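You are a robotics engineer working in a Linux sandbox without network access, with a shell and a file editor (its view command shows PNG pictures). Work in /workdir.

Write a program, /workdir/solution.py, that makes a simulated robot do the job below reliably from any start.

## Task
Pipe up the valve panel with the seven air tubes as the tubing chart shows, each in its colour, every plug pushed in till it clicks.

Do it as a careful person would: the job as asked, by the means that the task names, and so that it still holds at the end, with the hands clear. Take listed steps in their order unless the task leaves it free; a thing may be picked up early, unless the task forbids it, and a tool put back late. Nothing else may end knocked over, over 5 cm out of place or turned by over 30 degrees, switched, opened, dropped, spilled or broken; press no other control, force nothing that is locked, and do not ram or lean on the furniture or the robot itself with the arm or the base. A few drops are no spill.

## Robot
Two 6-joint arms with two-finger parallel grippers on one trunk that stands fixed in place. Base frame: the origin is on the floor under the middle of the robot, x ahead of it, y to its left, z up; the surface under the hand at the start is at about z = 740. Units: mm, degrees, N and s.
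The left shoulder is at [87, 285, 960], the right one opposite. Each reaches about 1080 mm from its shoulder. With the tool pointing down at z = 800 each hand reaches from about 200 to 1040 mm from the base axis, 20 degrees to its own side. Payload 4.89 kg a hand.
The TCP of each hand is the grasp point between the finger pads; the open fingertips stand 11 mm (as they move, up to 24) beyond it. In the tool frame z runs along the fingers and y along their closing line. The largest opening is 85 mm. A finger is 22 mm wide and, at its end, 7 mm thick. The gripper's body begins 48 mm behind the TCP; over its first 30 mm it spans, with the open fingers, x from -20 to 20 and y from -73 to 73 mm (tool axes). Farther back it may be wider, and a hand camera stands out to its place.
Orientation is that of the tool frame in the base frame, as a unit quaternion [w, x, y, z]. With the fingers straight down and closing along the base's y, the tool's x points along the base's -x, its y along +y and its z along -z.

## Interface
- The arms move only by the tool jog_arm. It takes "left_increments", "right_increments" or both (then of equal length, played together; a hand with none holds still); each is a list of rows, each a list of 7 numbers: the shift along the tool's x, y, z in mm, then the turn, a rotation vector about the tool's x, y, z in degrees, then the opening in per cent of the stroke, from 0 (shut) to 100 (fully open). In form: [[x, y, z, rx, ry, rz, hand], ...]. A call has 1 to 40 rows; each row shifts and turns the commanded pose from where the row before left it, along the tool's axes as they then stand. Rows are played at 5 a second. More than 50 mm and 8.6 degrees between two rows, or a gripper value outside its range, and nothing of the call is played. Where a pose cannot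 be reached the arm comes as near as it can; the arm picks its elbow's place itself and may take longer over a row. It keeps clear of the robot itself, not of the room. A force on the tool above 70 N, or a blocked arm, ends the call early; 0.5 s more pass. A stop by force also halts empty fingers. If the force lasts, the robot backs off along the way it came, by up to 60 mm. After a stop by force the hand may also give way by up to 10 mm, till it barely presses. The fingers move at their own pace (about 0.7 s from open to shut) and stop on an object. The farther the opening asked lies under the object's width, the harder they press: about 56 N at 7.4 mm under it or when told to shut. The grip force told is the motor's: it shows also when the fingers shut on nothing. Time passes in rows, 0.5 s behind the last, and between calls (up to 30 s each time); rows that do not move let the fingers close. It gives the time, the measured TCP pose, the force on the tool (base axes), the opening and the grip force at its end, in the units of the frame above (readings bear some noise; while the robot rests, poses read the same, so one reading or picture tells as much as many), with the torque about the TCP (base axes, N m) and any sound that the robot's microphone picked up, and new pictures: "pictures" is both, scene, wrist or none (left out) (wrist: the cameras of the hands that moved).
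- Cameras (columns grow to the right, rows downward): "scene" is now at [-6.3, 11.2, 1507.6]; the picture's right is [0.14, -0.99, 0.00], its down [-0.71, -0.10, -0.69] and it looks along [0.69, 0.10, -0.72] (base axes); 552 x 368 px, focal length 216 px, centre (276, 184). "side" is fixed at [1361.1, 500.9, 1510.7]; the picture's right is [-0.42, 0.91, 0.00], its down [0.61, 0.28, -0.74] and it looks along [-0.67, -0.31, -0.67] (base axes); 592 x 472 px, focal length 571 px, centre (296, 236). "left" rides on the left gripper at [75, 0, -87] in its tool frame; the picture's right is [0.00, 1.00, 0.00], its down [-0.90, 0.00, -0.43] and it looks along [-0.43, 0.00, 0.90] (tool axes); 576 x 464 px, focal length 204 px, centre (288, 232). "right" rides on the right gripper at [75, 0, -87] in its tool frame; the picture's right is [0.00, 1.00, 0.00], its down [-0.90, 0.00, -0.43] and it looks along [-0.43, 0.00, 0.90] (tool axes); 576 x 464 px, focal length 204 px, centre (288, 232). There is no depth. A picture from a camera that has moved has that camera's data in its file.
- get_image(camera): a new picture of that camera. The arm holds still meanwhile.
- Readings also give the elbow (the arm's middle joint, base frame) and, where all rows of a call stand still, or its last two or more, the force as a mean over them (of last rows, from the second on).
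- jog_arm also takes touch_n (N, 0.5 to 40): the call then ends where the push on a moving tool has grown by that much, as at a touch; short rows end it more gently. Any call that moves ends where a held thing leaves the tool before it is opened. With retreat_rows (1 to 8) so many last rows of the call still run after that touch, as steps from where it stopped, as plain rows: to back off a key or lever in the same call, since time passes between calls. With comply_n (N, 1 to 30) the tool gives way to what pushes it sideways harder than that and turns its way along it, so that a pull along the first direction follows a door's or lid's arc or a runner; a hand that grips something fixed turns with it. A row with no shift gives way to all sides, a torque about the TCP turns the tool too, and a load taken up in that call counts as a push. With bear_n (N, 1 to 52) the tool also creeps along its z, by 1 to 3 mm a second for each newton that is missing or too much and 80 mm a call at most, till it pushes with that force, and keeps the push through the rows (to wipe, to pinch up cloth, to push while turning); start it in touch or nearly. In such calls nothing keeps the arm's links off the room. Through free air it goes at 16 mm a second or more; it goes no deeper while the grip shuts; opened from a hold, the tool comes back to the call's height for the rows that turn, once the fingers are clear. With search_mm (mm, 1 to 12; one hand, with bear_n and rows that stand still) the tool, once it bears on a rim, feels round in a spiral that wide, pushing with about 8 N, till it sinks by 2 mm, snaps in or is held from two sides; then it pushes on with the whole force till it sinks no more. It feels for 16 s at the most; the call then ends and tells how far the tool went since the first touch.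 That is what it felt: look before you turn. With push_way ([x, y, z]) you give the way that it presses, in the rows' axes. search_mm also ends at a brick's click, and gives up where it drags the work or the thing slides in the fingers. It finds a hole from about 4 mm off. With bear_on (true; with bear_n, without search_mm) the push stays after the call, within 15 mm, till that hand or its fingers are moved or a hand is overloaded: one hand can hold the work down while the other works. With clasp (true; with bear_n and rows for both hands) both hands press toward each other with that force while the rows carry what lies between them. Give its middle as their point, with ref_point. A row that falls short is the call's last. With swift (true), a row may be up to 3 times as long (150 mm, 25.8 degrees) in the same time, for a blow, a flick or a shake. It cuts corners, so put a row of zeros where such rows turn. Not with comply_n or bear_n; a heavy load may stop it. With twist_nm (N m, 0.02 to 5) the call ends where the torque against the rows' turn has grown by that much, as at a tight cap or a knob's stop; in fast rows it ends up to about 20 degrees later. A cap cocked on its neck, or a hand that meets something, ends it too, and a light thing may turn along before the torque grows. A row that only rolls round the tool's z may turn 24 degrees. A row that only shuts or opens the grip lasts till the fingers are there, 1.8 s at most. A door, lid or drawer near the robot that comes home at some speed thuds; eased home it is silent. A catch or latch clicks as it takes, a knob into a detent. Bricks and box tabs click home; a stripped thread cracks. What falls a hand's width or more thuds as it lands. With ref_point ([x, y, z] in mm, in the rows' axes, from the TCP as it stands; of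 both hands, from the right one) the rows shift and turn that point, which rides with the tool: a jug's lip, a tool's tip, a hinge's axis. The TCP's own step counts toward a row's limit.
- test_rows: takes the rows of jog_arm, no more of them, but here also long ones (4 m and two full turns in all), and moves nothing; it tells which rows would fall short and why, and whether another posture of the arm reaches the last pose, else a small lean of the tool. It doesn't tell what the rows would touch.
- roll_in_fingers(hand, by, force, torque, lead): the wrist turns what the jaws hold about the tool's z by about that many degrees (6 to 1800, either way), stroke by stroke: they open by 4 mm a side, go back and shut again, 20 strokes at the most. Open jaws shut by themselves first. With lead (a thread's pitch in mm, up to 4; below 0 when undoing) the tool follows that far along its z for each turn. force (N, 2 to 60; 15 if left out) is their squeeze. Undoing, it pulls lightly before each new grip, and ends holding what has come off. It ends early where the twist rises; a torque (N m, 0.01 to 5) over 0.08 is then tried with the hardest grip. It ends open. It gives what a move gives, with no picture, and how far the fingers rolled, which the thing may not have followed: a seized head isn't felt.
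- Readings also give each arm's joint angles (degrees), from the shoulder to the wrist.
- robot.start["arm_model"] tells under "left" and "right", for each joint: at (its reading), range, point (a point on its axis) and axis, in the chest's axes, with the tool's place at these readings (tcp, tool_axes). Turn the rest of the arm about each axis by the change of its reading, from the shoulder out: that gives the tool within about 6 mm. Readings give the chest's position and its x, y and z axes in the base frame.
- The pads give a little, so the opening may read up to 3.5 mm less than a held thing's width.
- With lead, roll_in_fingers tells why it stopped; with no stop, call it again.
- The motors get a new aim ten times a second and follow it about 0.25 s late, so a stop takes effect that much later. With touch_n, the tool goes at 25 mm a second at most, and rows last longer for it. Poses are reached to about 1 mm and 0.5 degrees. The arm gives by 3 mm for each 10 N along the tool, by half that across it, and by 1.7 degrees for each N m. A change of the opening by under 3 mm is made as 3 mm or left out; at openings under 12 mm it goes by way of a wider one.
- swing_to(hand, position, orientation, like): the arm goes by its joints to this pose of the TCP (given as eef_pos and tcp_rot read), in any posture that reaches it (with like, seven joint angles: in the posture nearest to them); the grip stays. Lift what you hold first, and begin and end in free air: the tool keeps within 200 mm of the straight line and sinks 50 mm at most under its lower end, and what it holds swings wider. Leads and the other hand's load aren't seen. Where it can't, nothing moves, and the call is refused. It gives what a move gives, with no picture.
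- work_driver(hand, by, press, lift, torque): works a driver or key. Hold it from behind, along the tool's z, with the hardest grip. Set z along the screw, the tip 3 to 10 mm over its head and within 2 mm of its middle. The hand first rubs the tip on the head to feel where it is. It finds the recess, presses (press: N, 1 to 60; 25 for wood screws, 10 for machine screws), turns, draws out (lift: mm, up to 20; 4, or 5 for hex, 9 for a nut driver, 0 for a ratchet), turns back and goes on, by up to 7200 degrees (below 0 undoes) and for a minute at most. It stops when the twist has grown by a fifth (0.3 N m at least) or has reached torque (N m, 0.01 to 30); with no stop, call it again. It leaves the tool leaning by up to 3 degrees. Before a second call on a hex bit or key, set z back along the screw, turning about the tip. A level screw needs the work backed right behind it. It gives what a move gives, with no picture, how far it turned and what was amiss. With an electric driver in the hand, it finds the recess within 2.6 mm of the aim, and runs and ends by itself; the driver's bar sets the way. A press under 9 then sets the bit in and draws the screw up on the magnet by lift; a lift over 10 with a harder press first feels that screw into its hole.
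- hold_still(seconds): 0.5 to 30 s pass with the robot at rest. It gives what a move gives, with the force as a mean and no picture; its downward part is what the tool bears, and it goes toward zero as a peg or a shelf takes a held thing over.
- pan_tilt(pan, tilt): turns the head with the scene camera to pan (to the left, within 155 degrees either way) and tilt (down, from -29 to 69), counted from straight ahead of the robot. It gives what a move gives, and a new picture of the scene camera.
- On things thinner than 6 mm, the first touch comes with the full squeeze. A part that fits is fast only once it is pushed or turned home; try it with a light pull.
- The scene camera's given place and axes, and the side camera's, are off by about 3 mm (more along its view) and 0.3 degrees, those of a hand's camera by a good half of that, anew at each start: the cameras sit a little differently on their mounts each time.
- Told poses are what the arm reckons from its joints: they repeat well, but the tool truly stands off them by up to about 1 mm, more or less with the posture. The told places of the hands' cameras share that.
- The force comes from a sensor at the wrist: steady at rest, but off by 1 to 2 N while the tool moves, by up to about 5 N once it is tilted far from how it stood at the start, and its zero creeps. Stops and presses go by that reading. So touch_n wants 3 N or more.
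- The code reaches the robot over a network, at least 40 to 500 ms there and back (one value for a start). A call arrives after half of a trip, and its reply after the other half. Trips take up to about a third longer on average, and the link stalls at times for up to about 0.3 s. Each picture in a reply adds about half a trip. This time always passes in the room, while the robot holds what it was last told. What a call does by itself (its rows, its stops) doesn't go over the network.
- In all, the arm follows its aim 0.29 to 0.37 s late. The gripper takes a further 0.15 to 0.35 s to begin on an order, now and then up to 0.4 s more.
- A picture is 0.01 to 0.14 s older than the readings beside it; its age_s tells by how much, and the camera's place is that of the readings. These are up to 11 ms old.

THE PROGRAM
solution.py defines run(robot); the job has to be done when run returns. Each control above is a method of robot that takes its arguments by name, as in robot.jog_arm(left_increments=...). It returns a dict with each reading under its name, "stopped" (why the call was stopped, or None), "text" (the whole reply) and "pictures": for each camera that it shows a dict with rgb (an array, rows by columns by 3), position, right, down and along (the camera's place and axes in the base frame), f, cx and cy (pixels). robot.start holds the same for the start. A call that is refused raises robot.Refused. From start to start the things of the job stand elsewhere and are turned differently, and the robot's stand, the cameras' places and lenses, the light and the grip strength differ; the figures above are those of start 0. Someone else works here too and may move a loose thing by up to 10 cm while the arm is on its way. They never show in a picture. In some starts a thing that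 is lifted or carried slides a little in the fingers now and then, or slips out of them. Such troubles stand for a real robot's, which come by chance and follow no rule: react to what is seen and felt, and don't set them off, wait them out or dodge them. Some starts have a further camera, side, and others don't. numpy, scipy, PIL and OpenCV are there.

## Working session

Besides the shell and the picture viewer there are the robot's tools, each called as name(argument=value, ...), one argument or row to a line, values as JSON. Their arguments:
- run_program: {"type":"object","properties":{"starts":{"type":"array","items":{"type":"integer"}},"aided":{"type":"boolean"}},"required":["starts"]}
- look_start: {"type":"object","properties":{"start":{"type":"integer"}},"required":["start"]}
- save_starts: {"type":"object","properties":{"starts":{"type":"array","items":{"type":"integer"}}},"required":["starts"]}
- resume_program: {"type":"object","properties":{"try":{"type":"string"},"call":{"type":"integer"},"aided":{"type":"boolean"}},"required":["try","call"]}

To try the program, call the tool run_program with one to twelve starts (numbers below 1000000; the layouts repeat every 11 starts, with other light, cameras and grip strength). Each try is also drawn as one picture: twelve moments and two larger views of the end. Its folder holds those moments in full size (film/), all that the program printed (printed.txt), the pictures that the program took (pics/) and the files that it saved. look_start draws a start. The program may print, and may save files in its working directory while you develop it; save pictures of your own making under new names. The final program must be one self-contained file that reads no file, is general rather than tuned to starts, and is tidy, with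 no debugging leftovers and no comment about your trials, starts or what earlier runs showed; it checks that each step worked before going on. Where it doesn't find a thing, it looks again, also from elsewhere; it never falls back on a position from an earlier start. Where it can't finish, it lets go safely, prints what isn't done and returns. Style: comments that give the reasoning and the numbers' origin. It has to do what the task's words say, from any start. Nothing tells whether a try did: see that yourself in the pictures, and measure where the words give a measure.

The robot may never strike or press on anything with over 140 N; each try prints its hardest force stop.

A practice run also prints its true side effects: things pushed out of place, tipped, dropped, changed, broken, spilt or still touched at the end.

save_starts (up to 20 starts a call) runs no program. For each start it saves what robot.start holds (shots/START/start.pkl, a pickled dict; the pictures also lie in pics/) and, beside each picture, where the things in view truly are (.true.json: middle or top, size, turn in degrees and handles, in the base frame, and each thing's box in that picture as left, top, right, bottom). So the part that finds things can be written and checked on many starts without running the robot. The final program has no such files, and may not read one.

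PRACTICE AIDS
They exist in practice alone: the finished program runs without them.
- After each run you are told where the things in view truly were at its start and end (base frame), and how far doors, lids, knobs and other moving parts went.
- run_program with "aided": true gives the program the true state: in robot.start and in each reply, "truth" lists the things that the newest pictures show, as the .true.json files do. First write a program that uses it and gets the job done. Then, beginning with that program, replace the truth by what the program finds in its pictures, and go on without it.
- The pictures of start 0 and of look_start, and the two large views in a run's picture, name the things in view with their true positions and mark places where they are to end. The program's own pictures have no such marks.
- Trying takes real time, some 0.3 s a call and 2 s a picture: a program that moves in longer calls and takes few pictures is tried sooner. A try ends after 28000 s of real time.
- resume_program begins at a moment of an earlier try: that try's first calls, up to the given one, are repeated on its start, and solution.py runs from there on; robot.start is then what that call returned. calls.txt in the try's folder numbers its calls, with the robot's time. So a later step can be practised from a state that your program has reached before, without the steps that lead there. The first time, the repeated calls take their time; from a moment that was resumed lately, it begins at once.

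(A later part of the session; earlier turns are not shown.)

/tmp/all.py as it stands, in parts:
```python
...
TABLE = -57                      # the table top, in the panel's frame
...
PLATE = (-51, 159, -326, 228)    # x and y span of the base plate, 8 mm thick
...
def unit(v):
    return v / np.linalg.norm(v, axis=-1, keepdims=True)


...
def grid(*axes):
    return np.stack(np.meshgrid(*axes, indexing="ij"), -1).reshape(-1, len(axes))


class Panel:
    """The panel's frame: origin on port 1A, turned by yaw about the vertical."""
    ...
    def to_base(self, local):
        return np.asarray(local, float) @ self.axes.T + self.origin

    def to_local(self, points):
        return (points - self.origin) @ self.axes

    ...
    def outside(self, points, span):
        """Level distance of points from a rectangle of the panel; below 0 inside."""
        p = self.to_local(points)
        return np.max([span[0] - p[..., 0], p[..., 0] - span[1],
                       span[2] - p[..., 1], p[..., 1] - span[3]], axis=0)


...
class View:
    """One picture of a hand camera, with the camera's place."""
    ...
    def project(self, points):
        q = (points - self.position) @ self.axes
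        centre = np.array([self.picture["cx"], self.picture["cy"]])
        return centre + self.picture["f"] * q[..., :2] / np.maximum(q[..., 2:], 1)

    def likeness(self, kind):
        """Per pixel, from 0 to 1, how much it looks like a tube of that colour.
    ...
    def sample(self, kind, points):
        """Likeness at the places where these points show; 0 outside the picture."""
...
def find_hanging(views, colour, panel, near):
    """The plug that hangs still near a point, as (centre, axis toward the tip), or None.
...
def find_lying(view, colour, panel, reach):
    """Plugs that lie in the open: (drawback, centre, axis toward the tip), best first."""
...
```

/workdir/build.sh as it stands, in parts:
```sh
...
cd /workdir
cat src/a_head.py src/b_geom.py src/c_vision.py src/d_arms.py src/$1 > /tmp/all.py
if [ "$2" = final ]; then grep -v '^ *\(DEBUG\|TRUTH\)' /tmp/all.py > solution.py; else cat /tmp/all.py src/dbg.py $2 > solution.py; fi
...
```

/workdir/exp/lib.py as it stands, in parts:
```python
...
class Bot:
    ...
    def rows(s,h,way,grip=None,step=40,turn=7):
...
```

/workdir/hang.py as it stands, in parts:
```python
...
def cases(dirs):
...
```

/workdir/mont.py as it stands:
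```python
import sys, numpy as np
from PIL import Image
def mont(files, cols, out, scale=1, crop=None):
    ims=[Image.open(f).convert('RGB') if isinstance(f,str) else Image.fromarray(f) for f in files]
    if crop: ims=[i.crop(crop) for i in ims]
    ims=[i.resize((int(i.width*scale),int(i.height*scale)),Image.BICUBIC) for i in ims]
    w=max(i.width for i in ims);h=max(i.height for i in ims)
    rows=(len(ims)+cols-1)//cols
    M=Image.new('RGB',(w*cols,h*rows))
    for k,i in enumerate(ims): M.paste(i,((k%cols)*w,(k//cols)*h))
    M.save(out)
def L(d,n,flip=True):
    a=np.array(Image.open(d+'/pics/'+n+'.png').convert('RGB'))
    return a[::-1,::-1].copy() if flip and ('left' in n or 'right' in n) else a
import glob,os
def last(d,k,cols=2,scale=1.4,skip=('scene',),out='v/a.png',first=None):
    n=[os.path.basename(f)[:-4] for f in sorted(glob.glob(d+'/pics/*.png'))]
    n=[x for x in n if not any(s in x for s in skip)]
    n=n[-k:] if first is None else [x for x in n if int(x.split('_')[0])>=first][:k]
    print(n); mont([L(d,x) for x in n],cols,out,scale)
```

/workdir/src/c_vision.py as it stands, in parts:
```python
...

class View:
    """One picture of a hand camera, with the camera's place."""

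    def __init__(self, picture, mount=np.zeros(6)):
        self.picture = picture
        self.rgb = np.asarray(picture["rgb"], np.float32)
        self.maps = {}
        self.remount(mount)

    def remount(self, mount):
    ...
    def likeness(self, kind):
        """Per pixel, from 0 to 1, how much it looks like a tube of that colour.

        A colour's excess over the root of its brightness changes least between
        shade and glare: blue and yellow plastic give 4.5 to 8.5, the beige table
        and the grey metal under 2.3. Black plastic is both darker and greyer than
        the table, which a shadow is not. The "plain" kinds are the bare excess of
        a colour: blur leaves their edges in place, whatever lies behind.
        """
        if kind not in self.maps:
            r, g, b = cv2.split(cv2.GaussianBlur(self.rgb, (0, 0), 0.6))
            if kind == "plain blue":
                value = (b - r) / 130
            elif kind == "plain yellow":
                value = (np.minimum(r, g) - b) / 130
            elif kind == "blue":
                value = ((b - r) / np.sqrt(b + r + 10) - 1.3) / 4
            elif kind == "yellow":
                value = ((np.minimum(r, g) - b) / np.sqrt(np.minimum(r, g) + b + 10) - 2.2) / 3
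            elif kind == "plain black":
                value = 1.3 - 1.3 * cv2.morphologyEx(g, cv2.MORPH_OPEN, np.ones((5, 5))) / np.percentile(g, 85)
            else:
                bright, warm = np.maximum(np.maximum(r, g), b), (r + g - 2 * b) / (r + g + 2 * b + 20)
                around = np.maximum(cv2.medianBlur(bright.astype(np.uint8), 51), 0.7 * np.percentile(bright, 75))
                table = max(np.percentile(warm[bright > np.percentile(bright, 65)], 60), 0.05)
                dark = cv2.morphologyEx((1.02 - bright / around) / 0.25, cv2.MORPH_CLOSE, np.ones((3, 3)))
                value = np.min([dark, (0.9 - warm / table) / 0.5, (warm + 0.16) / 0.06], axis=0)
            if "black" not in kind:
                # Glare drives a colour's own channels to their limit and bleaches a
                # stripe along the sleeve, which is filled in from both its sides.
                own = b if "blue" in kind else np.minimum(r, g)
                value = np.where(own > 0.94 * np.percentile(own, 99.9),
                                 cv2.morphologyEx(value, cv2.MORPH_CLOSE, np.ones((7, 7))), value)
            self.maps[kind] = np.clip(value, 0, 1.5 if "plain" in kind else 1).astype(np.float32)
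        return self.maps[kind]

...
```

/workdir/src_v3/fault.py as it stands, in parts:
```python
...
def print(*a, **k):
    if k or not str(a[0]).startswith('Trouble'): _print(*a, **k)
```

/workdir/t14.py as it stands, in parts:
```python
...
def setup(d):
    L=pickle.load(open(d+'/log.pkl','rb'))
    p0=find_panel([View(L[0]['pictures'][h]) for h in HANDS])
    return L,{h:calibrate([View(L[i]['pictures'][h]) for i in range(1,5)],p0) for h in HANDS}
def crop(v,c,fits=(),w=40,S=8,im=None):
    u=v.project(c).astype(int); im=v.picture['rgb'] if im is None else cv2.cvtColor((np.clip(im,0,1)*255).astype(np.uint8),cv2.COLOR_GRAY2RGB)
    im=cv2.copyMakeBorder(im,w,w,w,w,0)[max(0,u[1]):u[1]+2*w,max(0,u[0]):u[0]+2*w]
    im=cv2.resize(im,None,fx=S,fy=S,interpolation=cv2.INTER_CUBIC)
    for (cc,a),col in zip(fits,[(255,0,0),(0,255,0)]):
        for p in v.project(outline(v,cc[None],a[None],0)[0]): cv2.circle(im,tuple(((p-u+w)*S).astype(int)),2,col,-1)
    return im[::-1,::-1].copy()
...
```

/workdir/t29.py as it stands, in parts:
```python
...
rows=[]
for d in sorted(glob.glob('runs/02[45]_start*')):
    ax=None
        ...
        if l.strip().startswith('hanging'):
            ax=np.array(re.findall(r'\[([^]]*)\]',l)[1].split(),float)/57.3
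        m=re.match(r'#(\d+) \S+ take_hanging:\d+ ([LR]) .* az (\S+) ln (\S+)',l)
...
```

View /workdir/v/a.png

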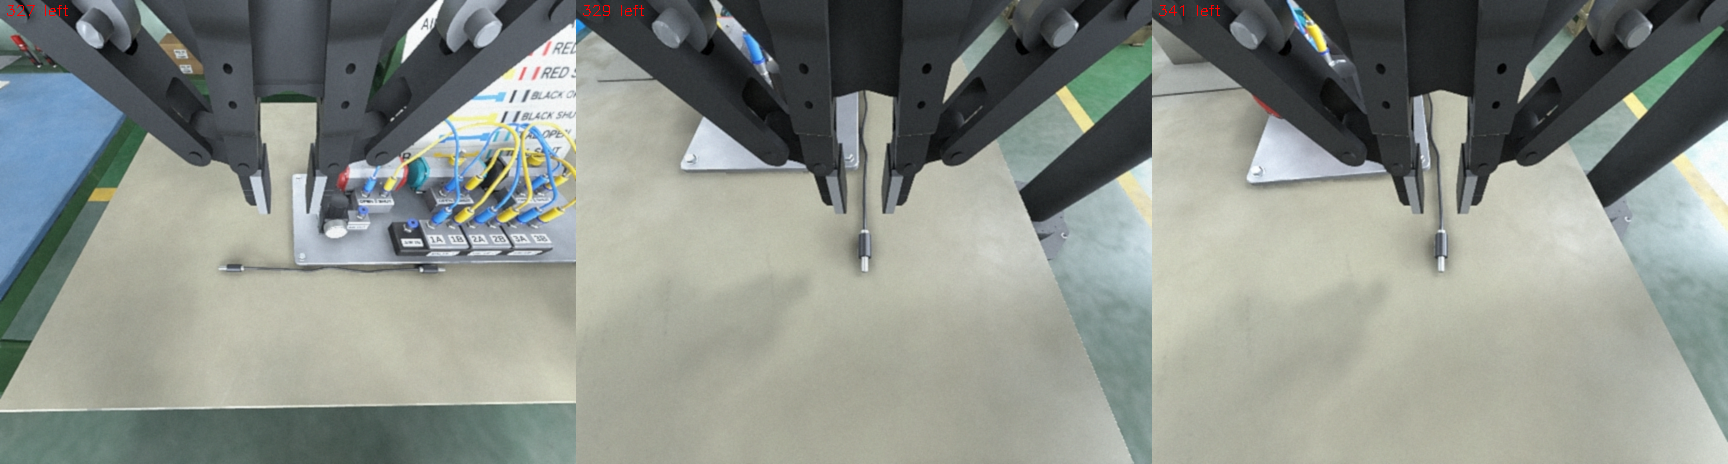

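```bash
cd /workdir && cat tp.py; cat > t30.py <<'E'
from t14 import *
L,C=setup('runs/030_start39'); ims=[]
for k in (327,329,341):
    panel,mount=C['left']; v=View(L[k]['pictures']['left'],mount)
    t=[t for t in L[k]['truth'] if t['name']=='black tube plug']; t=max(t,key=lambda t:t['centre'][1]); c=np.array(t['centre'],float)-[0,7,0]
    ims+=[crop(v,c,[(c,Y)],w=30,S=5),crop(v,c,w=30,S=5,im=v.likeness('black')),crop(v,c,w=30,S=5,im=v.likeness('plain black'))]
    u=v.project(c).astype(int); print(v.picture['rgb'][u[1],u[0]-12:u[0]+13:2].T)
mont(ims,3,'v/a.png')
E
python t30.py
```

```text
import sys
exec(''.join(open('src/'+f).read() for f in ('a_head.py','b_geom.py','c_vision.py')))
from dev import loadcam
import pickle, time, json, glob
np.set_printoptions(precision=2,suppress=True,linewidth=170)
def DEBUG(*a): print('   ',*a)
[[133 188 209  98 106 107 110 109 109 127 216 220 220]
 [139 192 213 107 113 112 116 117 117 137 225 226 226]
 [139 194 215 114 125 125 129 129 128 145 228 228 226]]
[[158 151 142 117 165 135  71  86  73  82  94 107 113]
 [157 151 143 122 172 142  76  90  76  85  94 106 114]
 [143 139 137 127 184 151  84  96  81  84  86  96 101]]
[[160 155 141 150 166 126  76  97  73 102 102 113 124]
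 [160 156 143 158 175 133  81 102  78 108 103 113 126]
 [148 143 138 168 190 144  89 110  81 104  94 103 113]]
```

View /workdir/v/a.png

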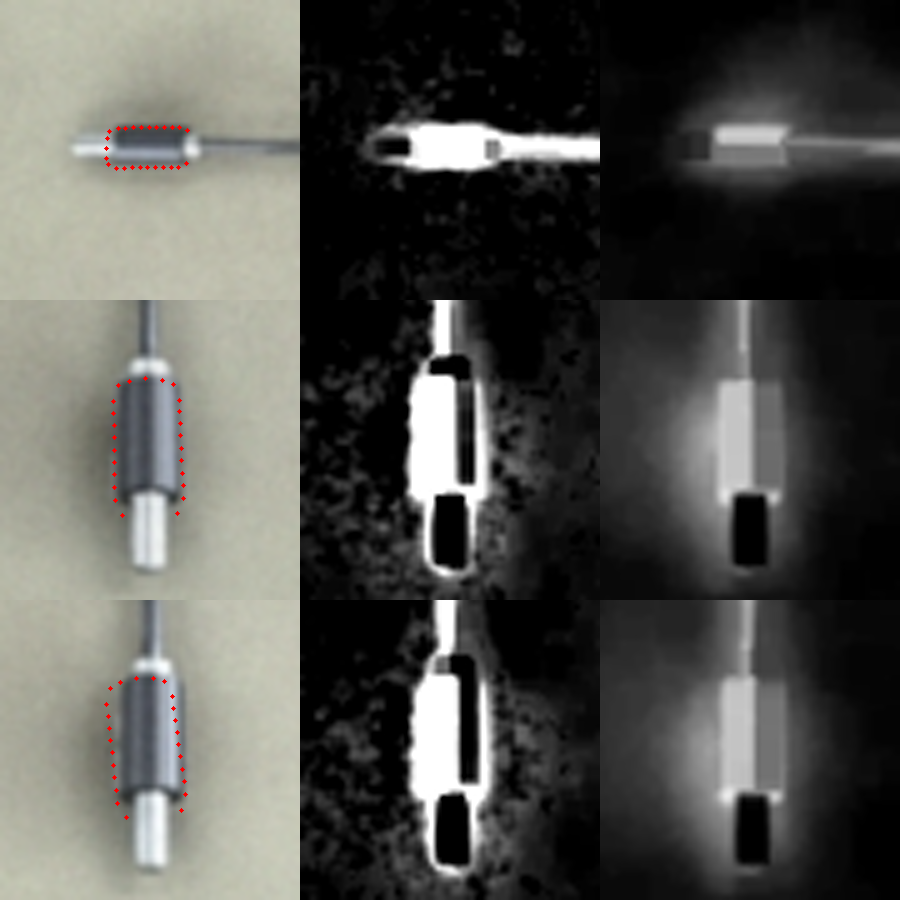

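```bash
cd /workdir && cat hang.py t22.py; ls -la v/*.pkl; nproc; cat > black.py <<'E'
from t14 import *
from multiprocessing import Pool
def one(d):
    try: L,C=setup(d)
    except Exception as e: return []
    out=[]; col=None
    for l in open(d+'/debug.txt'):
        w=l.split()
        if not w: continue
        if w[0]=='=====': col=w[1]
        if col=='black' and w[0][0]=='#' and w[2].split(':')[0] in ('choose','pick'):
            k=int(w[0][1:]); h={'L':'left','R':'right'}[w[3]]
            if k>=len(L) or h not in L[k].get('pictures',{}) or not C[h]: continue
            kind=w[2].split(':')[0]
            T=[t for t in L[k].get('truth',[]) if t['name']=='black tube plug']
            if sum(o['kind']==kind for o in out)>=(6 if kind=='choose' else 4): continue
            out.append(dict(d=d,k=k,h=h,col=col,kind=kind,T=T,pic=L[k]['pictures'][h],mount=C[h][1],panel=(C[h][0].origin,C[h][0].yaw)))
    return out
if __name__=='__main__':
    import os
    D=[d for d in sorted(glob.glob('runs/0*_start*')) if os.path.exists(d+'/debug.txt') and os.path.exists(d+'/log.pkl') and '===== black' in open(d+'/debug.txt').read()]
    out=sum(Pool(4).map(one,D),[]); pickle.dump(out,open('v/black.pkl','wb')); print(len(D),len(out),sum(o['kind']=='pick' for o in out))
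E
python black.py
```

```text
from t14 import *
def cases(dirs):
    for d in dirs:
        L,C=setup(d); col=None; looks=[]; out=[]
        lines=open(d+'/debug.txt').read().split('\n')
        for l in lines:
            w=l.split()
            if not w: continue
            if w[0]=='=====': col=w[1]
            if w[0][0]=='#':
                if 'take_hanging' in w[2] and re.search(r'gap 8[0-9]',l) and L[int(w[0][1:])].get('pictures'): looks.append((int(w[0][1:]),{'L':'left','R':'right'}[w[3]]))
                elif 'take_hanging' not in w[2] or not re.search(r'gap 8[0-9]',l):
                    if looks: out.append((col,looks)); looks=[]
        for col,looks in out:
            h=looks[0][1]; ks=[k for k,_ in looks]
            o=L[ks[2]] if len(ks)>2 else None
            if o is None: continue
            p=np.array(o[h+'_eef_pos']); w,x,y,z=o[h+'_tcp_rot']; R=Rotation.from_quat([x,y,z,w]).as_matrix(); a=unit(R[:,2]*[1,1,0])
            near=p+55*a-85*Z
            T=[]
            for k in ks:
                t=[t for t in L[k].get('truth',[]) if t['name']==col+' tube plug' and t['centre'][2]>765 and np.linalg.norm(t['centre']-near)<110]
                T.append(t[0] if t else None)
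            yield dict(d=d,ks=ks,h=h,col=col,near=near,T=T,pics=[L[k]['pictures'][h] for k in ks],mount=C[h][1],panel=(C[h][0].origin,C[h][0].yaw))
if __name__=='__main__':
    pickle.dump(list(cases(sys.argv[1:])),open('v/hang.pkl','wb'))
from t14 import *
import time
LAST=[]
tp.DEBUG=lambda *a: LAST.append(a)
for c in pickle.load(open('v/hang.pkl','rb')):
    for i in range(0,len(c['ks'])-2,3):
        T=next((t for t in c['T'][i:i+3][::-1] if t),None)
        vs=[View(p,c['mount']) for p in c['pics'][i:i+3]]; LAST.clear(); t=time.time()
        f=find_hanging(vs+vs[-1:],c['col'],Panel(*c['panel']),c['near'])
        s='%s %d %s %s %.1fs '%(c['d'][-2:],c['ks'][i],c['h'][0],c['col'][:3],time.time()-t)
        if f and T: s+=' d %s'%((T['centre']-f[0]-7*f[1]).round(1))
        if not f or len(LAST)>1 or (T and np.abs(T['centre']-f[0]-7*f[1]).max()>3): print(s,[(a[1],round(a[5],1),round(a[7],2)) for a in LAST])
        else: print('.',end='')
print(s)
-rw-r--r-- 1 agent agent 216632477 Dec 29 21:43 v/hang.pkl
-rw-r--r-- 1 agent agent 194422560 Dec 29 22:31 v/lying.pkl
-rw-r--r-- 1 agent agent    354493 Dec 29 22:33 v/rows.pkl
-rw-r--r-- 1 agent agent   8835488 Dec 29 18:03 v/t1.pkl
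2
32 149 51
```

```bash
cd /workdir && cat > t31.py <<'E'
from t14 import *
ims=[]; seen=set()
for c in pickle.load(open('v/black.pkl','rb')):
    if c['kind']!='pick' or not c['T']: continue
    s=c['d'].split('start')[1]
    if s in seen: continue
    v=View(c['pic'],c['mount']); t=min(c['T'],key=lambda t:np.linalg.norm(t['centre']-v.position)); p=np.array(t['centre'],float)
    if np.linalg.norm((p-v.position)[:2])>110: continue
    seen.add(s)
    a=crop(v,p,w=32,S=3)[:,36:-36].copy(); cv2.putText(a,s,(2,12),0,.5,(255,0,0)); ims+=[a,crop(v,p,w=32,S=3,im=v.likeness(sys.argv[1]))[:,36:-36]]
mont(ims,14,'v/a.png'); print(len(seen))
E
python t31.py black
```

```text
32
```

View /workdir/v/a.png

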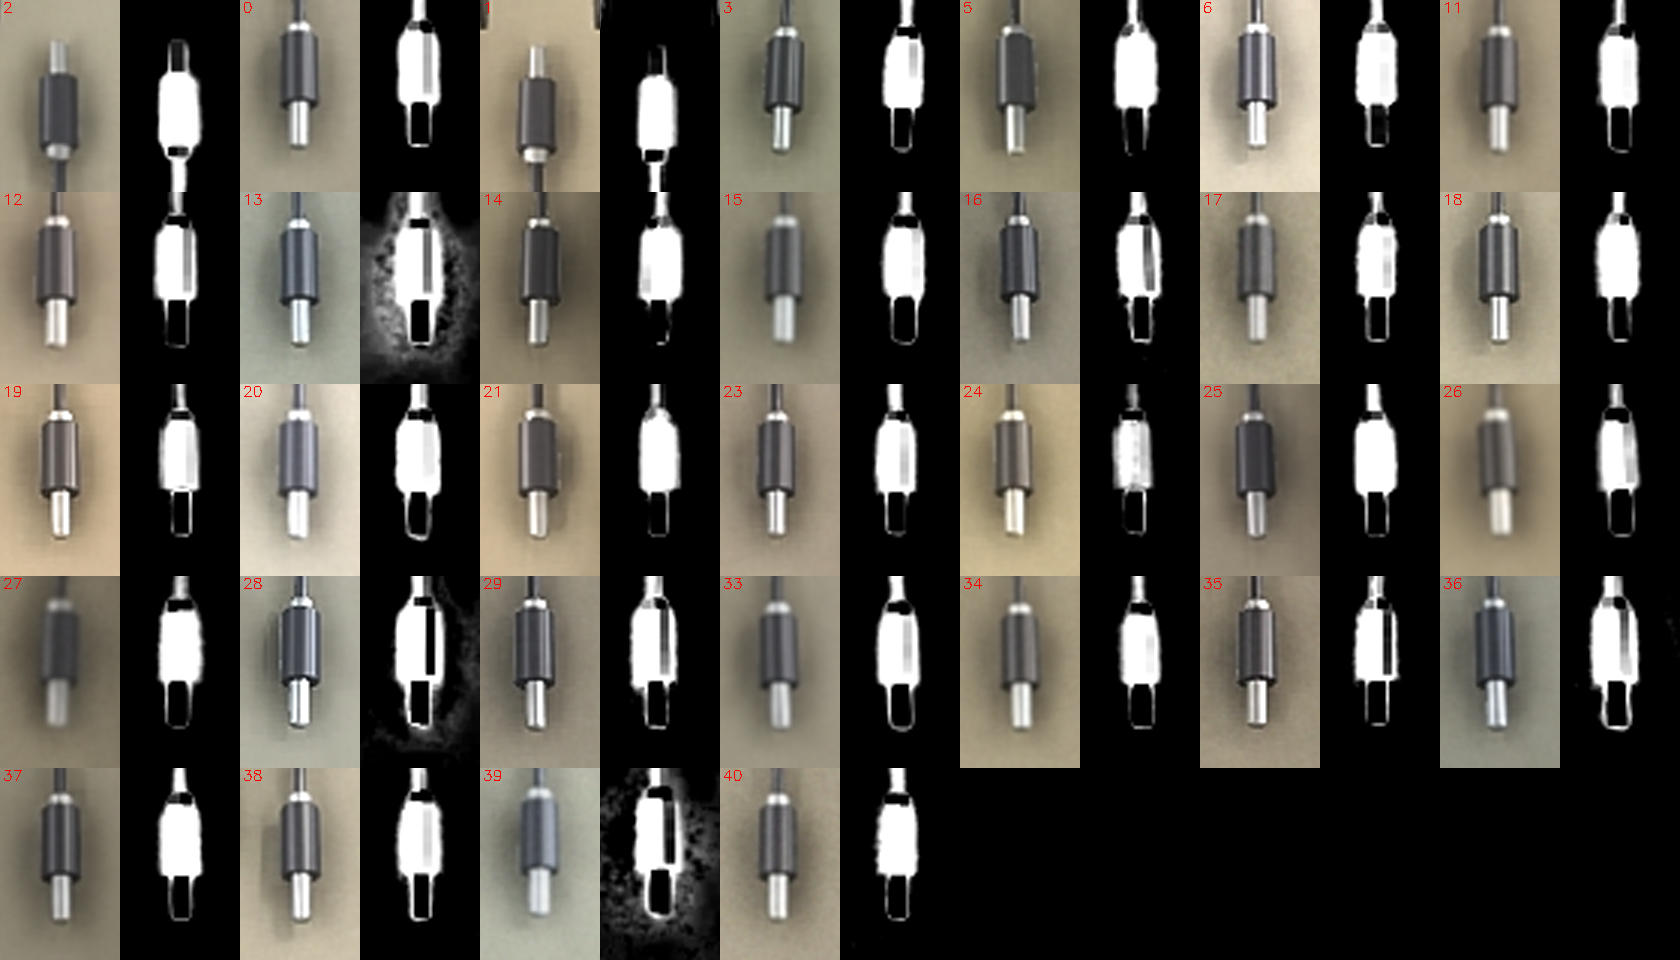

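```bash
cd /workdir && cat > t32.py <<'E'
from t14 import *
seen=set(); rows=[]
for c in pickle.load(open('v/black.pkl','rb')):
    if c['kind']!='pick' or not c['T']: continue
    s=c['d'].split('start')[1]
    if s in seen: continue
    v=View(c['pic'],c['mount']); t=min(c['T'],key=lambda t:np.linalg.norm(t['centre']-v.position)); p=np.array(t['centre'],float)
    if np.linalg.norm((p-v.position)[:2])>110 or s in '21': continue
    seen.add(s)
    ax=unit(v.axes[:,1]*[1,1,0])*-1; ce=p-7*ax; side=np.cross(Z,ax)
    r,g,b=cv2.split(cv2.GaussianBlur(v.rgb,(0,0),0.6)); bright=v.rgb.max(-1); warm=(r+g-2*b)/(r+g+2*b+20); v.maps['w']=warm
    table=np.percentile(warm[bright>np.percentile(bright,65)],60)
    P=lambda ys:v.sample('w',ce+grid(np.arange(-8,9,2.),ys)@[ax,side])
    i=P(np.arange(-4,5,1.)); o=P(np.r_[-16:-10:1.,11:17:1.]); f=P(np.r_[-60:-40:2.,41:61:2.])
    fing=np.median(warm[300:400,100:480][bright[300:400,100:480]<np.percentile(bright[300:400,100:480],40)])
    rows.append((table,s,np.median(f),np.percentile(i,[10,50,90]),np.percentile(o,[5,50]),fing))
for t,s,f,i,o,g in sorted(rows,key=lambda r:r[0]): print(s,'table %.3f far %+.3f'%(t,f-t),'in',(100*(i-t)).round(0),'out',(100*(o-t)).round(0),'fingers %+.3f'%(g-t))
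E
python t32.py
```

```text
13 table 0.031 far +0.002 in [-10.  -9.  -8.] out [0. 1.] fingers -0.060
39 table 0.039 far +0.002 in [-9. -9. -8.] out [-0.  0.] fingers -0.072
28 table 0.042 far -0.000 in [-10.  -9.  -8.] out [-0.  1.] fingers -0.070
36 table 0.045 far +0.002 in [-10.  -9.  -9.] out [0. 1.] fingers -0.064
20 table 0.046 far +0.003 in [-9. -8. -8.] out [1. 1.] fingers -0.067
6 table 0.059 far +0.006 in [-9. -8. -7.] out [0. 1.] fingers -0.054
29 table 0.065 far +0.003 in [-10.  -9.  -8.] out [-0.  1.] fingers -0.068
0 table 0.066 far +0.002 in [-9. -9. -8.] out [0. 1.] fingers -0.064
16 table 0.067 far -0.006 in [-10.  -9.  -8.] out [-0.  1.] fingers -0.061
33 table 0.068 far +0.001 in [-9. -9. -8.] out [0. 1.] fingers -0.066
3 table 0.070 far +0.009 in [-9. -8. -5.] out [1. 2.] fingers -0.055
37 table 0.075 far +0.007 in [-10.  -8.  -8.] out [1. 1.] fingers -0.046
15 table 0.076 far +0.008 in [-9. -8. -6.] out [1. 1.] fingers -0.049
25 table 0.077 far -0.026 in [-10. -10.  -9.] out [1. 2.] fingers -0.071
38 table 0.078 far -0.038 in [-10.  -9.  -8.] out [-0.  0.] fingers -0.053
40 table 0.079 far +0.002 in [-9. -8. -7.] out [0. 1.] fingers -0.063
23 table 0.082 far +0.004 in [-9. -8. -7.] out [1. 1.] fingers -0.063
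17 table 0.085 far +0.006 in [-9. -8. -7.] out [1. 1.] fingers -0.057
18 table 0.086 far +0.001 in [-10.  -9.  -8.] out [-0.  0.] fingers -0.055
35 table 0.086 far +0.002 in [-9. -8. -8.] out [0. 1.] fingers -0.063
27 table 0.090 far +0.010 in [-10. -10.  -8.] out [0. 1.] fingers -0.063
11 table 0.095 far +0.003 in [-9. -9. -8.] out [1. 1.] fingers -0.064
34 table 0.096 far +0.004 in [-9. -8. -8.] out [1. 1.] fingers -0.057
5 table 0.096 far +0.012 in [-10. -10.  -8.] out [1. 1.] fingers -0.062
12 table 0.097 far -0.000 in [-9. -8. -8.] out [0. 1.] fingers -0.060
14 table 0.102 far -0.017 in [-11. -10.  -9.] out [1. 1.] fingers -0.071
26 table 0.112 far +0.010 in [-9. -8. -7.] out [1. 1.] fingers -0.049
19 table 0.119 far +0.001 in [-9. -8. -8.] out [1. 1.] fingers -0.053
24 table 0.132 far +0.000 in [-9. -8. -6.] out [1. 1.] fingers -0.054
```

```bash
cd /workdir && sed -i "s/'take_hanging' in w\[2\]/'sight_hanging' in w[2]/; s/'take_hanging' not in w\[2\]/'sight_hanging' not in w[2]/" hang.py && cat > hangb.py <<'E'
from hang import *
import os
D=[d for d in sorted(glob.glob('runs/0*_start*')) if int(d[5:8])>=21 and os.path.exists(d+'/debug.txt') and os.path.exists(d+'/log.pkl') and '===== black' in open(d+'/debug.txt').read()]
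out=[c for c in cases(D) if c['col']=='black']; pickle.dump(out,open('v/hangb.pkl','wb')); print(len(out))
E
python hangb.py; cat > t33.py <<'E'
from t14 import *
import collections
OLD=View.likeness
def make(close,plain):
    def likeness(self,kind):
        if 'black' not in kind or close is None: return OLD(self,kind)
        if kind not in self.maps:
            r,g,b=cv2.split(cv2.GaussianBlur(self.rgb,(0,0),0.6))
            bright,warm=np.maximum(np.maximum(r,g),b),(r+g-2*b)/(r+g+2*b+20)
            grey=(np.percentile(warm[bright>np.percentile(bright,65)],60)-warm)/0.085
            if kind=='plain black':
                n=7 if 'B' in plain else 5
                value=1.3-1.3*cv2.morphologyEx(g,cv2.MORPH_OPEN,np.ones((n,n)))/np.percentile(g,85)
                if 'C' in plain: value=0.6*value+0.4*np.clip(grey,0,1)*np.clip(value/0.15,0,1)
                if 'D' in plain: value=value*np.clip(0.5+grey,0.5,1)
                if 'E' in plain: value=value*np.clip(2*grey,0,1)
            else:
                around=np.maximum(cv2.medianBlur(bright.astype(np.uint8),51),0.7*np.percentile(bright,75))
                dark=cv2.morphologyEx((1.02-bright/around)/0.25,cv2.MORPH_CLOSE,np.ones(close))
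                value=np.min([dark,2*grey-0.45,(2.7-grey)/0.7],axis=0)
            self.maps[kind]=np.clip(value,0,1.5 if 'plain' in kind else 1).astype(np.float32)
        return self.maps[kind]
    return likeness
def lying(verbose=False):
    E=collections.defaultdict(list); miss=collections.Counter(); F=collections.defaultdict(list)
    for c in BL:
        if c['kind']=='choose' and c['d'][5:8] not in ('024','030') and int(c['d'][5:8])<31: continue
        v=View(c['pic'],c['mount']); panel=Panel(*c['panel']); T=[np.array(t['centre'],float) for t in c['T'] if t['centre'][2]<760]
        if c['kind']=='pick':
            T=[t for t in T if np.linalg.norm((t-v.position)[:2])<100]
            if not T: continue
        P=find_lying(v,'black',panel,420 if c['kind']=='choose' else 220); got=False
        for dr,ce,ax in P:
            e=min([t-ce-7*ax for t in [np.array(t['centre'],float) for t in c['T']]] or [np.ones(3)*99],key=np.linalg.norm)
            if np.linalg.norm(e[:2])<12:
                if c['kind']=='choose' or np.linalg.norm((ce-v.position)[:2])<110:
                    got=True; E[c['kind']].append((abs(e@ax),abs(e@np.cross(Z,ax)),dr))
                    if verbose and c['kind']=='pick' and (max(E['pick'][-1][:2])>2 or dr>0.7): print('  ',c['d'],c['k'],np.round(E['pick'][-1],1))
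            elif c['T']:
                F[c['kind']].append(dr)
                if verbose and dr<2.5: print('   false',c['d'],c['k'],c['h'],round(dr,1),panel.to_local(ce).round())
        if c['kind']=='pick' and not got: miss[c['d'][5:]]+=1
    for k in E: print('  ',k,len(E[k]),'ax/lat/drawback p50,95,max',np.percentile(E[k],[50,95,100],axis=0).T.round(1).tolist(),'false',len(F[k]),np.sort(F[k])[:4].round(1))
    print('   missed',dict(miss))
def hanging(verbose=False):
    E=[]; miss=[]
    for c in HB:
        for i in range(0,len(c['ks'])-2,3):
            T=next((t for t in c['T'][i:i+3][::-1] if t),None)
            if not T or not c['T'][i+2]: continue
            vs=[View(p,c['mount']) for p in c['pics'][i:i+3]]
            f=find_hanging(vs+vs[-1:],'black',Panel(*c['panel']),c['near'])
            if not f: miss.append(c['d'][5:]+':%d'%c['ks'][i]); continue
            e=T['centre']-f[0]-7*f[1]; E.append((np.linalg.norm(e[:2]),abs(e[2]),abs(np.degrees(np.arccos(-f[1][2]))-T['tilt'])))
    print('   hanging',len(E),'xy/z/tilt',np.percentile(E,[50,95,100],axis=0).T.round(1).tolist(),'missed',miss)
BL=pickle.load(open('v/black.pkl','rb')); HB=pickle.load(open('v/hangb.pkl','rb'))
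if __name__=='__main__':
    for close,plain in eval(sys.argv[1]):
        View.likeness=make(close,plain); print(close,plain); lying(len(sys.argv)>2); hanging()
E
(timeout 570 python t33.py "[(None,''),((5,5),'A'),((7,7),'A')]" > /tmp/o1 & timeout 570 python t33.py "[((7,7),'C'),((7,7),'D'),((7,7),'E')]" > /tmp/o2; wait); cat /tmp/o1 /tmp/o2
```

```text
59
None 
   pick 46 ax/lat/drawback p50,95,max [[0.9, 1.6, 2.3], [0.5, 1.9, 6.9], [0.3, 0.9, 3.2]] false 0 []
   choose 48 ax/lat/drawback p50,95,max [[0.9, 3.5, 11.0], [0.6, 2.0, 2.5], [0.5, 4.4, 4.8]] false 11 [1.  3.4 4.1 4.1]
   missed {'030_start39': 1}
   hanging 59 xy/z/tilt [[0.9, 1.8, 5.6], [0.7, 2.2, 3.9], [0.8, 2.5, 7.7]] missed ['025_start23:320', '025_start23:325', '025_start23:330', '025_start23:354', '025_start23:359', '025_start24:365', '025_start26:303', '025_start26:313', '025_start26:318', '025_start26:323', '025_start26:328', '025_start26:337', '030_start34:387']
(5, 5) A
   pick 47 ax/lat/drawback p50,95,max [[0.9, 1.7, 2.3], [0.4, 1.7, 4.9], [0.2, 0.4, 3.5]] false 0 []
   choose 27 ax/lat/drawback p50,95,max [[1.3, 8.5, 11.7], [0.7, 2.5, 5.2], [0.5, 4.4, 5.4]] false 33 [0.7 0.9 0.9 1. ]
   missed {}
   hanging 56 xy/z/tilt [[0.9, 1.9, 97.0], [0.8, 2.7, 7.8], [1.1, 7.5, 29.4]] missed ['024_start13:303', '024_start15:281', '024_start16:275', '024_start16:286', '024_start20:296', '025_start23:320', '025_start23:325', '025_start23:354', '025_start23:359', '025_start24:365', '025_start26:303', '025_start26:313', '025_start26:337', '025_start28:328', '030_start33:439', '030_start40:312']
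(7, 7) A
   pick 47 ax/lat/drawback p50,95,max [[0.8, 1.7, 2.3], [0.4, 1.6, 1.8], [0.2, 0.6, 3.6]] false 0 []
   choose 21 ax/lat/drawback p50,95,max [[1.6, 11.0, 11.7], [0.7, 1.5, 2.5], [0.6, 4.1, 5.4]] false 12 [0.6 0.7 0.7 0.9]
   missed {}
   hanging 59 xy/z/tilt [[0.9, 80.8, 149.7], [1.0, 6.2, 9.2], [1.2, 26.0, 36.0]] missed ['024_start13:303', '024_start16:275', '024_start16:286', '024_start20:296', '025_start23:320', '025_start23:354', '025_start23:359', '025_start24:365', '025_start26:313', '025_start26:337', '025_start28:328', '030_start33:439', '030_start40:312']
(7, 7) C
   pick 47 ax/lat/drawback p50,95,max [[0.6, 1.6, 2.3], [0.4, 1.3, 1.4], [0.1, 0.5, 3.1]] false 6 [2.7 4.1 4.4 4.7]
   choose 25 ax/lat/drawback p50,95,max [[1.0, 9.2, 11.8], [0.6, 3.5, 4.2], [0.5, 5.7, 6.2]] false 31 [0.1 0.3 0.4 0.5]
   missed {}
   hanging 61 xy/z/tilt [[1.1, 2.2, 134.3], [1.5, 3.3, 9.7], [1.3, 12.4, 36.2]] missed ['024_start13:303', '024_start16:275', '024_start16:286', '024_start20:296', '025_start23:308', '025_start23:320', '025_start23:359', '025_start24:365', '025_start26:323', '025_start28:328', '030_start33:439']
(7, 7) D
   pick 47 ax/lat/drawback p50,95,max [[0.6, 1.4, 1.6], [0.4, 1.4, 1.5], [0.1, 0.5, 3.1]] false 2 [4.3 4.4]
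   choose 22 ax/lat/drawback p50,95,max [[1.0, 5.8, 11.8], [0.6, 2.1, 2.5], [0.4, 4.9, 5.0]] false 34 [0.4 0.4 0.4 0.6]
   missed {}
   hanging 60 xy/z/tilt [[1.3, 2.7, 132.7], [2.5, 6.3, 68.2], [2.3, 10.2, 33.0]] missed ['024_start13:303', '024_start15:281', '024_start16:275', '024_start16:286', '024_start20:296', '025_start23:359', '025_start24:365', '025_start26:308', '025_start26:328', '025_start26:337', '025_start28:328', '030_start33:439']
(7, 7) E
   pick 45 ax/lat/drawback p50,95,max [[0.9, 2.0, 2.8], [0.4, 1.4, 1.8], [0.1, 0.6, 3.0]] false 3 [3.6 3.9 4.3]
   choose 25 ax/lat/drawback p50,95,max [[1.0, 10.1, 11.6], [0.6, 1.5, 2.5], [0.5, 4.9, 5.2]] false 37 [0.3 0.4 0.4 0.5]
   missed {'024_start19': 1, '025_start24': 1}
   hanging 57 xy/z/tilt [[2.3, 103.7, 149.7], [2.8, 9.9, 19.4], [7.8, 27.7, 34.7]] missed ['024_start13:303', '024_start16:275', '024_start16:286', '024_start17:288', '024_start17:302', '024_start20:296', '024_start21:274', '024_start21:290', '025_start23:359', '025_start24:365', '025_start25:348', '025_start26:342', '025_start28:328', '025_start29:537', '030_start35:481']
```

```bash
cd /workdir && cat > t34.py <<'E'
from t33 import *
R=collections.defaultdict(list)
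def est(pic,mount,panel):
    v=View(pic,mount); r,g,b=cv2.split(cv2.GaussianBlur(v.rgb,(0,0),0.6)); bright=np.maximum(np.maximum(r,g),b); warm=(r+g-2*b)/(r+g+2*b+20)
    P=panel.to_base(grid(np.arange(-225,150,6),np.arange(-680,580,6),[TABLE])); P=P[panel.outside(P,PLATE)>15]
    P=P[((P-v.position)@v.axes[:,2])>30]; u=v.project(P).astype(int); u=u[(u[:,0]>=0)&(u[:,0]<576)&(u[:,1]>=0)&(u[:,1]<245)]
    top=warm[:250][bright[:250]>np.percentile(bright[:250],30)]
    return np.median(warm[u[:,1],u[:,0]]),np.percentile(warm[bright>np.percentile(bright,65)],60),np.median(warm[400:,250:326]),np.percentile(top,80),np.percentile(top,90)
for c in BL: R[c['kind']].append(est(c['pic'],c['mount'],Panel(*c['panel'])))
for c in HB:
    for p in c['pics'][:3]: R['hang'].append(est(p,c['mount'],Panel(*c['panel'])))
for k,v in R.items():
    v=np.array(v); print(k,len(v))
    for i,n in enumerate(['old','fingers','p80','p90']): print('  ',n,np.percentile(v[:,i+1]-v[:,0],[0,5,50,95,100]).round(3)*100)
E
python t34.py
```

```text
choose 98
   old [-0.4 -0.2 -0.1  0.   0. ]
   fingers [-9.9 -9.8 -8.6 -7.8 -7.5]
   p80 [0.2 0.2 0.3 0.5 0.5]
   p90 [0.3 0.3 0.4 0.8 0.8]
pick 51
   old [-1.5 -0.8 -0.2  0.1  0.2]
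   fingers [-9.8 -8.  -5.9 -4.1 -3.4]
   p80 [-0.   0.   0.4  0.6  0.7]
   p90 [0.2 0.4 0.6 1.1 1.3]
hang 177
   old [-5.3 -2.  -0.4 -0.2 -0.1]
   fingers [-7.3 -6.6 -3.8 -0.5  0.4]
   p80 [-0.2 -0.   0.2  0.4  0.5]
   p90 [0.2 0.3 0.5 1.  1.2]
```

```bash
cd /workdir && python - <<'E'
s=open('t33.py').read()
s=s.replace("def make(close,plain):","def make(close,plain,a=0.1,w=0.5):")
s=s.replace("grey=(np.percentile(warm[bright>np.percentile(bright,65)],60)-warm)/0.085","top=warm[:250][bright[:250]>np.percentile(bright[:250],30)]; grey=(np.percentile(top,80)-warm)/0.085")
s=s.replace("2*grey-0.45,","(grey-a)/w,")
s=s.replace("for close,plain in eval(sys.argv[1]):\n        View.likeness=make(close,plain); print(close,plain);","for args in eval(sys.argv[1]):\n        View.likeness=make(*args); print(args);")
s=s.replace("miss.append(c['d'][5:]+':%d'%c['ks'][i])","miss.append(c['d'].split('start')[1]+':%d'%c['ks'][i])").replace("'missed',miss)","'missed',' '.join(miss))")
open('t33.py','w').write(s)
E
(timeout 570 python t33.py "[((3,3),'A',.12,.5),((1,7),'A',.12,.5),((3,7),'A',.12,.5)]" > /tmp/o1 & timeout 570 python t33.py "[((1,7),'C',.12,.5),((1,7),'B',.12,.5),((1,7),'A',.2,.45)]" > /tmp/o2; wait); cat /tmp/o1 /tmp/o2
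```

```text
((3, 3), 'A', 0.12, 0.5)
   pick 47 ax/lat/drawback p50,95,max [[0.9, 2.0, 8.6], [0.6, 1.7, 4.8], [0.3, 0.8, 3.4]] false 1 [4.2]
   choose 51 ax/lat/drawback p50,95,max [[0.9, 2.8, 3.8], [0.7, 2.1, 9.7], [0.4, 4.6, 5.6]] false 15 [0.8 3.4 3.4 3.7]
   missed {'030_start39': 1}
   hanging 67 xy/z/tilt [[0.9, 1.8, 5.4], [0.7, 2.1, 3.9], [0.9, 2.5, 3.3]] missed 23:320 23:325 23:354 23:359 26:323
((1, 7), 'A', 0.12, 0.5)
   pick 47 ax/lat/drawback p50,95,max [[0.9, 1.7, 2.2], [0.5, 1.6, 1.8], [0.2, 0.4, 3.8]] false 0 []
   choose 54 ax/lat/drawback p50,95,max [[0.9, 2.9, 6.2], [0.7, 2.9, 9.7], [0.4, 4.7, 5.4]] false 21 [1.2 3.3 3.4 3.9]
   missed {}
   hanging 69 xy/z/tilt [[1.0, 1.8, 6.6], [0.8, 2.1, 3.9], [0.8, 2.6, 7.6]] missed 23:354 23:359 26:323
((3, 7), 'A', 0.12, 0.5)
   pick 47 ax/lat/drawback p50,95,max [[0.8, 1.7, 2.2], [0.5, 1.6, 1.8], [0.2, 0.5, 3.7]] false 0 []
   choose 49 ax/lat/drawback p50,95,max [[1.0, 2.8, 11.4], [0.7, 2.1, 9.7], [0.4, 4.5, 5.7]] false 16 [3.4 3.5 3.7 3.9]
   missed {}
   hanging 69 xy/z/tilt [[1.0, 1.8, 5.5], [0.6, 2.1, 3.8], [0.8, 2.5, 3.3]] missed 23:325 23:354 23:359
((1, 7), 'C', 0.12, 0.5)
   pick 47 ax/lat/drawback p50,95,max [[0.6, 1.4, 1.9], [0.4, 1.4, 1.5], [0.1, 0.4, 3.2]] false 3 [4.2 4.7 4.7]
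   choose 57 ax/lat/drawback p50,95,max [[0.7, 2.7, 7.5], [0.7, 1.7, 2.7], [0.3, 4.9, 5.5]] false 32 [1.5 3.2 3.4 3.4]
   missed {}
   hanging 68 xy/z/tilt [[1.1, 2.0, 5.4], [1.5, 2.9, 4.7], [0.8, 3.4, 4.6]] missed 23:325 23:354 23:359 26:323
((1, 7), 'B', 0.12, 0.5)
   pick 47 ax/lat/drawback p50,95,max [[0.7, 1.6, 2.3], [0.4, 1.5, 1.9], [0.2, 0.4, 3.7]] false 0 []
   choose 55 ax/lat/drawback p50,95,max [[0.9, 3.0, 9.4], [0.7, 2.5, 3.5], [0.4, 4.9, 5.4]] false 12 [1.7 3.6 3.6 3.9]
   missed {}
   hanging 69 xy/z/tilt [[0.9, 1.8, 5.5], [0.7, 2.1, 3.9], [0.8, 2.9, 3.6]] missed 23:354 23:359 26:323
((1, 7), 'A', 0.2, 0.45)
   pick 48 ax/lat/drawback p50,95,max [[0.9, 2.0, 8.6], [0.5, 1.6, 1.8], [0.2, 0.6, 3.7]] false 0 []
   choose 47 ax/lat/drawback p50,95,max [[0.9, 2.9, 7.9], [0.7, 2.5, 4.0], [0.3, 4.7, 5.5]] false 22 [3.4 3.8 3.9 3.9]
   missed {}
   hanging 65 xy/z/tilt [[1.0, 1.8, 5.6], [0.7, 2.6, 7.3], [0.7, 2.7, 19.1]] missed 23:325 23:354 23:359 23:410 26:323 26:337 34:387
```

```bash
cd /workdir && python - <<'E'
def sub(f,a,b):
    s=open(f).read(); assert s.count(a)==1,(f,a,s.count(a)); open(f,'w').write(s.replace(a,b))
def cut(f,a,b,new):
    s=open(f).read(); i=s.index(a); j=s.index(b,i); open(f,'w').write(s[:i]+new+s[j:])
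f='src/c_vision.py'
sub(f,"cv2.MORPH_OPEN, np.ones((5, 5)))","cv2.MORPH_OPEN, np.ones((7, 7)))")
cut(f,"                bright, warm = np.maximum(np.maximum(r, g), b)",'            if "black" not in kind:','''                value = blackness(r, g, b)
''')
sub(f,'''        and the grey metal under 2.3. Black plastic is both darker and greyer than
        the table, which a shadow is not. The "plain" kinds are the bare excess of
        a colour: blur leaves their edges in place, whatever lies behind.
''','''        and the grey metal under 2.3. The "plain" kinds are the bare excess of a
        colour: blur leaves their edges in place, whatever lies behind.
''')
sub(f,'''class View:
''','''def blackness(r, g, b):
    """How much each pixel looks like black plastic; 1 and more is sure.

    It is darker than its surroundings and, unlike a shadow, greyer than the
    table: in any light its warmth is about 0.085 less. Blue lies far below that.
    """
    bright, warm = np.maximum(np.maximum(r, g), b), (r + g - 2 * b) / (r + g + 2 * b + 20)
    # The table is the warmest large surface in the 250 rows that the gripper leaves free.
    table = np.percentile(warm[:250][bright[:250] > np.percentile(bright[:250], 30)], 80)
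    grey = (table - warm) / 0.085
    around = np.maximum(cv2.medianBlur(bright.astype(np.uint8), 51), 0.7 * np.percentile(bright, 75))
    # Closing fills the stripe of glare, up to 6 px wide, that runs along a sleeve.
    dark = cv2.morphologyEx((1.02 - bright / around) / 0.25, cv2.MORPH_CLOSE, np.ones((1, 7)))
    return np.min([dark, (grey - 0.12) / 0.5, (2.7 - grey) / 0.7], axis=0)


class View:
''')
E
python t33.py "[(None,'')]" v; cat > t35.py <<'E'
from t14 import *
ims=[]; rows=[]
for d in sorted(glob.glob('runs/02[45]_start*')+glob.glob('runs/030_start*')):
    k=0
    for l in open(d+'/debug.txt'):
        s=l.split()
        if not s: continue
        if s[0][0]=='#': k=int(s[0][1:]); h={'L':'left','R':'right'}[s[3]]; c=[]
        if s[0]=='lying': c.append((np.array(re.findall(r'\[([^]]*)\]',l)[0].split(),float),s[1],float(s[2]),float(s[-3])))
        if s[0]=='truth' and c:
            t=np.array(re.findall(r'\[([^]]*)\]',l)[0].split(','),float); e=np.array(re.findall(r'\[([^]]*)\]',l)[1].split(),float)
            b=min(c,key=lambda x:np.linalg.norm(x[0]-t))
            if b[1]!='black': rows.append((b[3],d,k,h,b[1],b[0],b[2],np.linalg.norm(e[:2])))
rows.sort(key=lambda r:-r[0]); print(len(rows),'max err',sorted(round(r[-1],1) for r in rows)[-6:])
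for dbt,d,k,h,col,p,m,e in rows[:14]:
    L=pickle.load(open(d+'/log.pkl','rb')); v=View(L[k]['pictures'][h])
    a=crop(v,p,w=32,S=3)[:,36:-36].copy(); cv2.putText(a,'%s d%.2f'%(d[-2:],dbt),(2,12),0,.5,(255,0,0)); ims+=[a,crop(v,p,w=32,S=3,im=v.likeness(col))[:,36:-36]]
    print(d[-2:],k,col,m,dbt,round(e,1),end=' | ')
mont(ims,14,'v/a.png')
E
python t35.py
```

```text
(None, '')
   false runs/024_start14 265 left 1.7 [-89.  27. -50.]
   runs/030_start33 433 [2.3 1.2 0.3]
   runs/030_start39 357 [1.5 0.6 3.7]
   pick 47 ax/lat/drawback p50,95,max [[0.7, 1.6, 2.3], [0.4, 1.5, 1.9], [0.2, 0.4, 3.7]] false 0 []
   choose 55 ax/lat/drawback p50,95,max [[0.9, 3.0, 9.4], [0.7, 2.5, 3.5], [0.4, 4.9, 5.4]] false 12 [1.7 3.6 3.6 3.9]
   missed {}
   hanging 69 xy/z/tilt [[0.9, 1.8, 5.5], [0.7, 2.1, 3.9], [0.8, 2.9, 3.6]] missed 23:354 23:359 26:323
135 max err [np.float64(1.8), np.float64(2.0), np.float64(2.1), np.float64(2.2), np.float64(2.2), np.float64(2.4)]
24 233 yellow 0.62 0.55 0.0 | 24 189 yellow 0.64 0.54 0.6 | 13 242 blue 0.96 0.5 1.0 | 24 179 yellow 0.67 0.43 1.0 | 39 77 blue 0.74 0.26 1.6 | 39 277 blue 0.76 0.24 0.9 | 35 378 yellow 0.79 0.21 0.9 | 22 157 yellow 0.87 0.13 0.5 | 35 365 yellow 0.87 0.13 1.2 | 35 324 yellow 0.88 0.12 1.4 | 24 293 blue 0.89 0.11 0.9 | 22 228 yellow 0.91 0.09 1.1 | 34 7 yellow 0.91 0.09 1.7 | 24 93 blue 0.92 0.08 1.2 | 
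```

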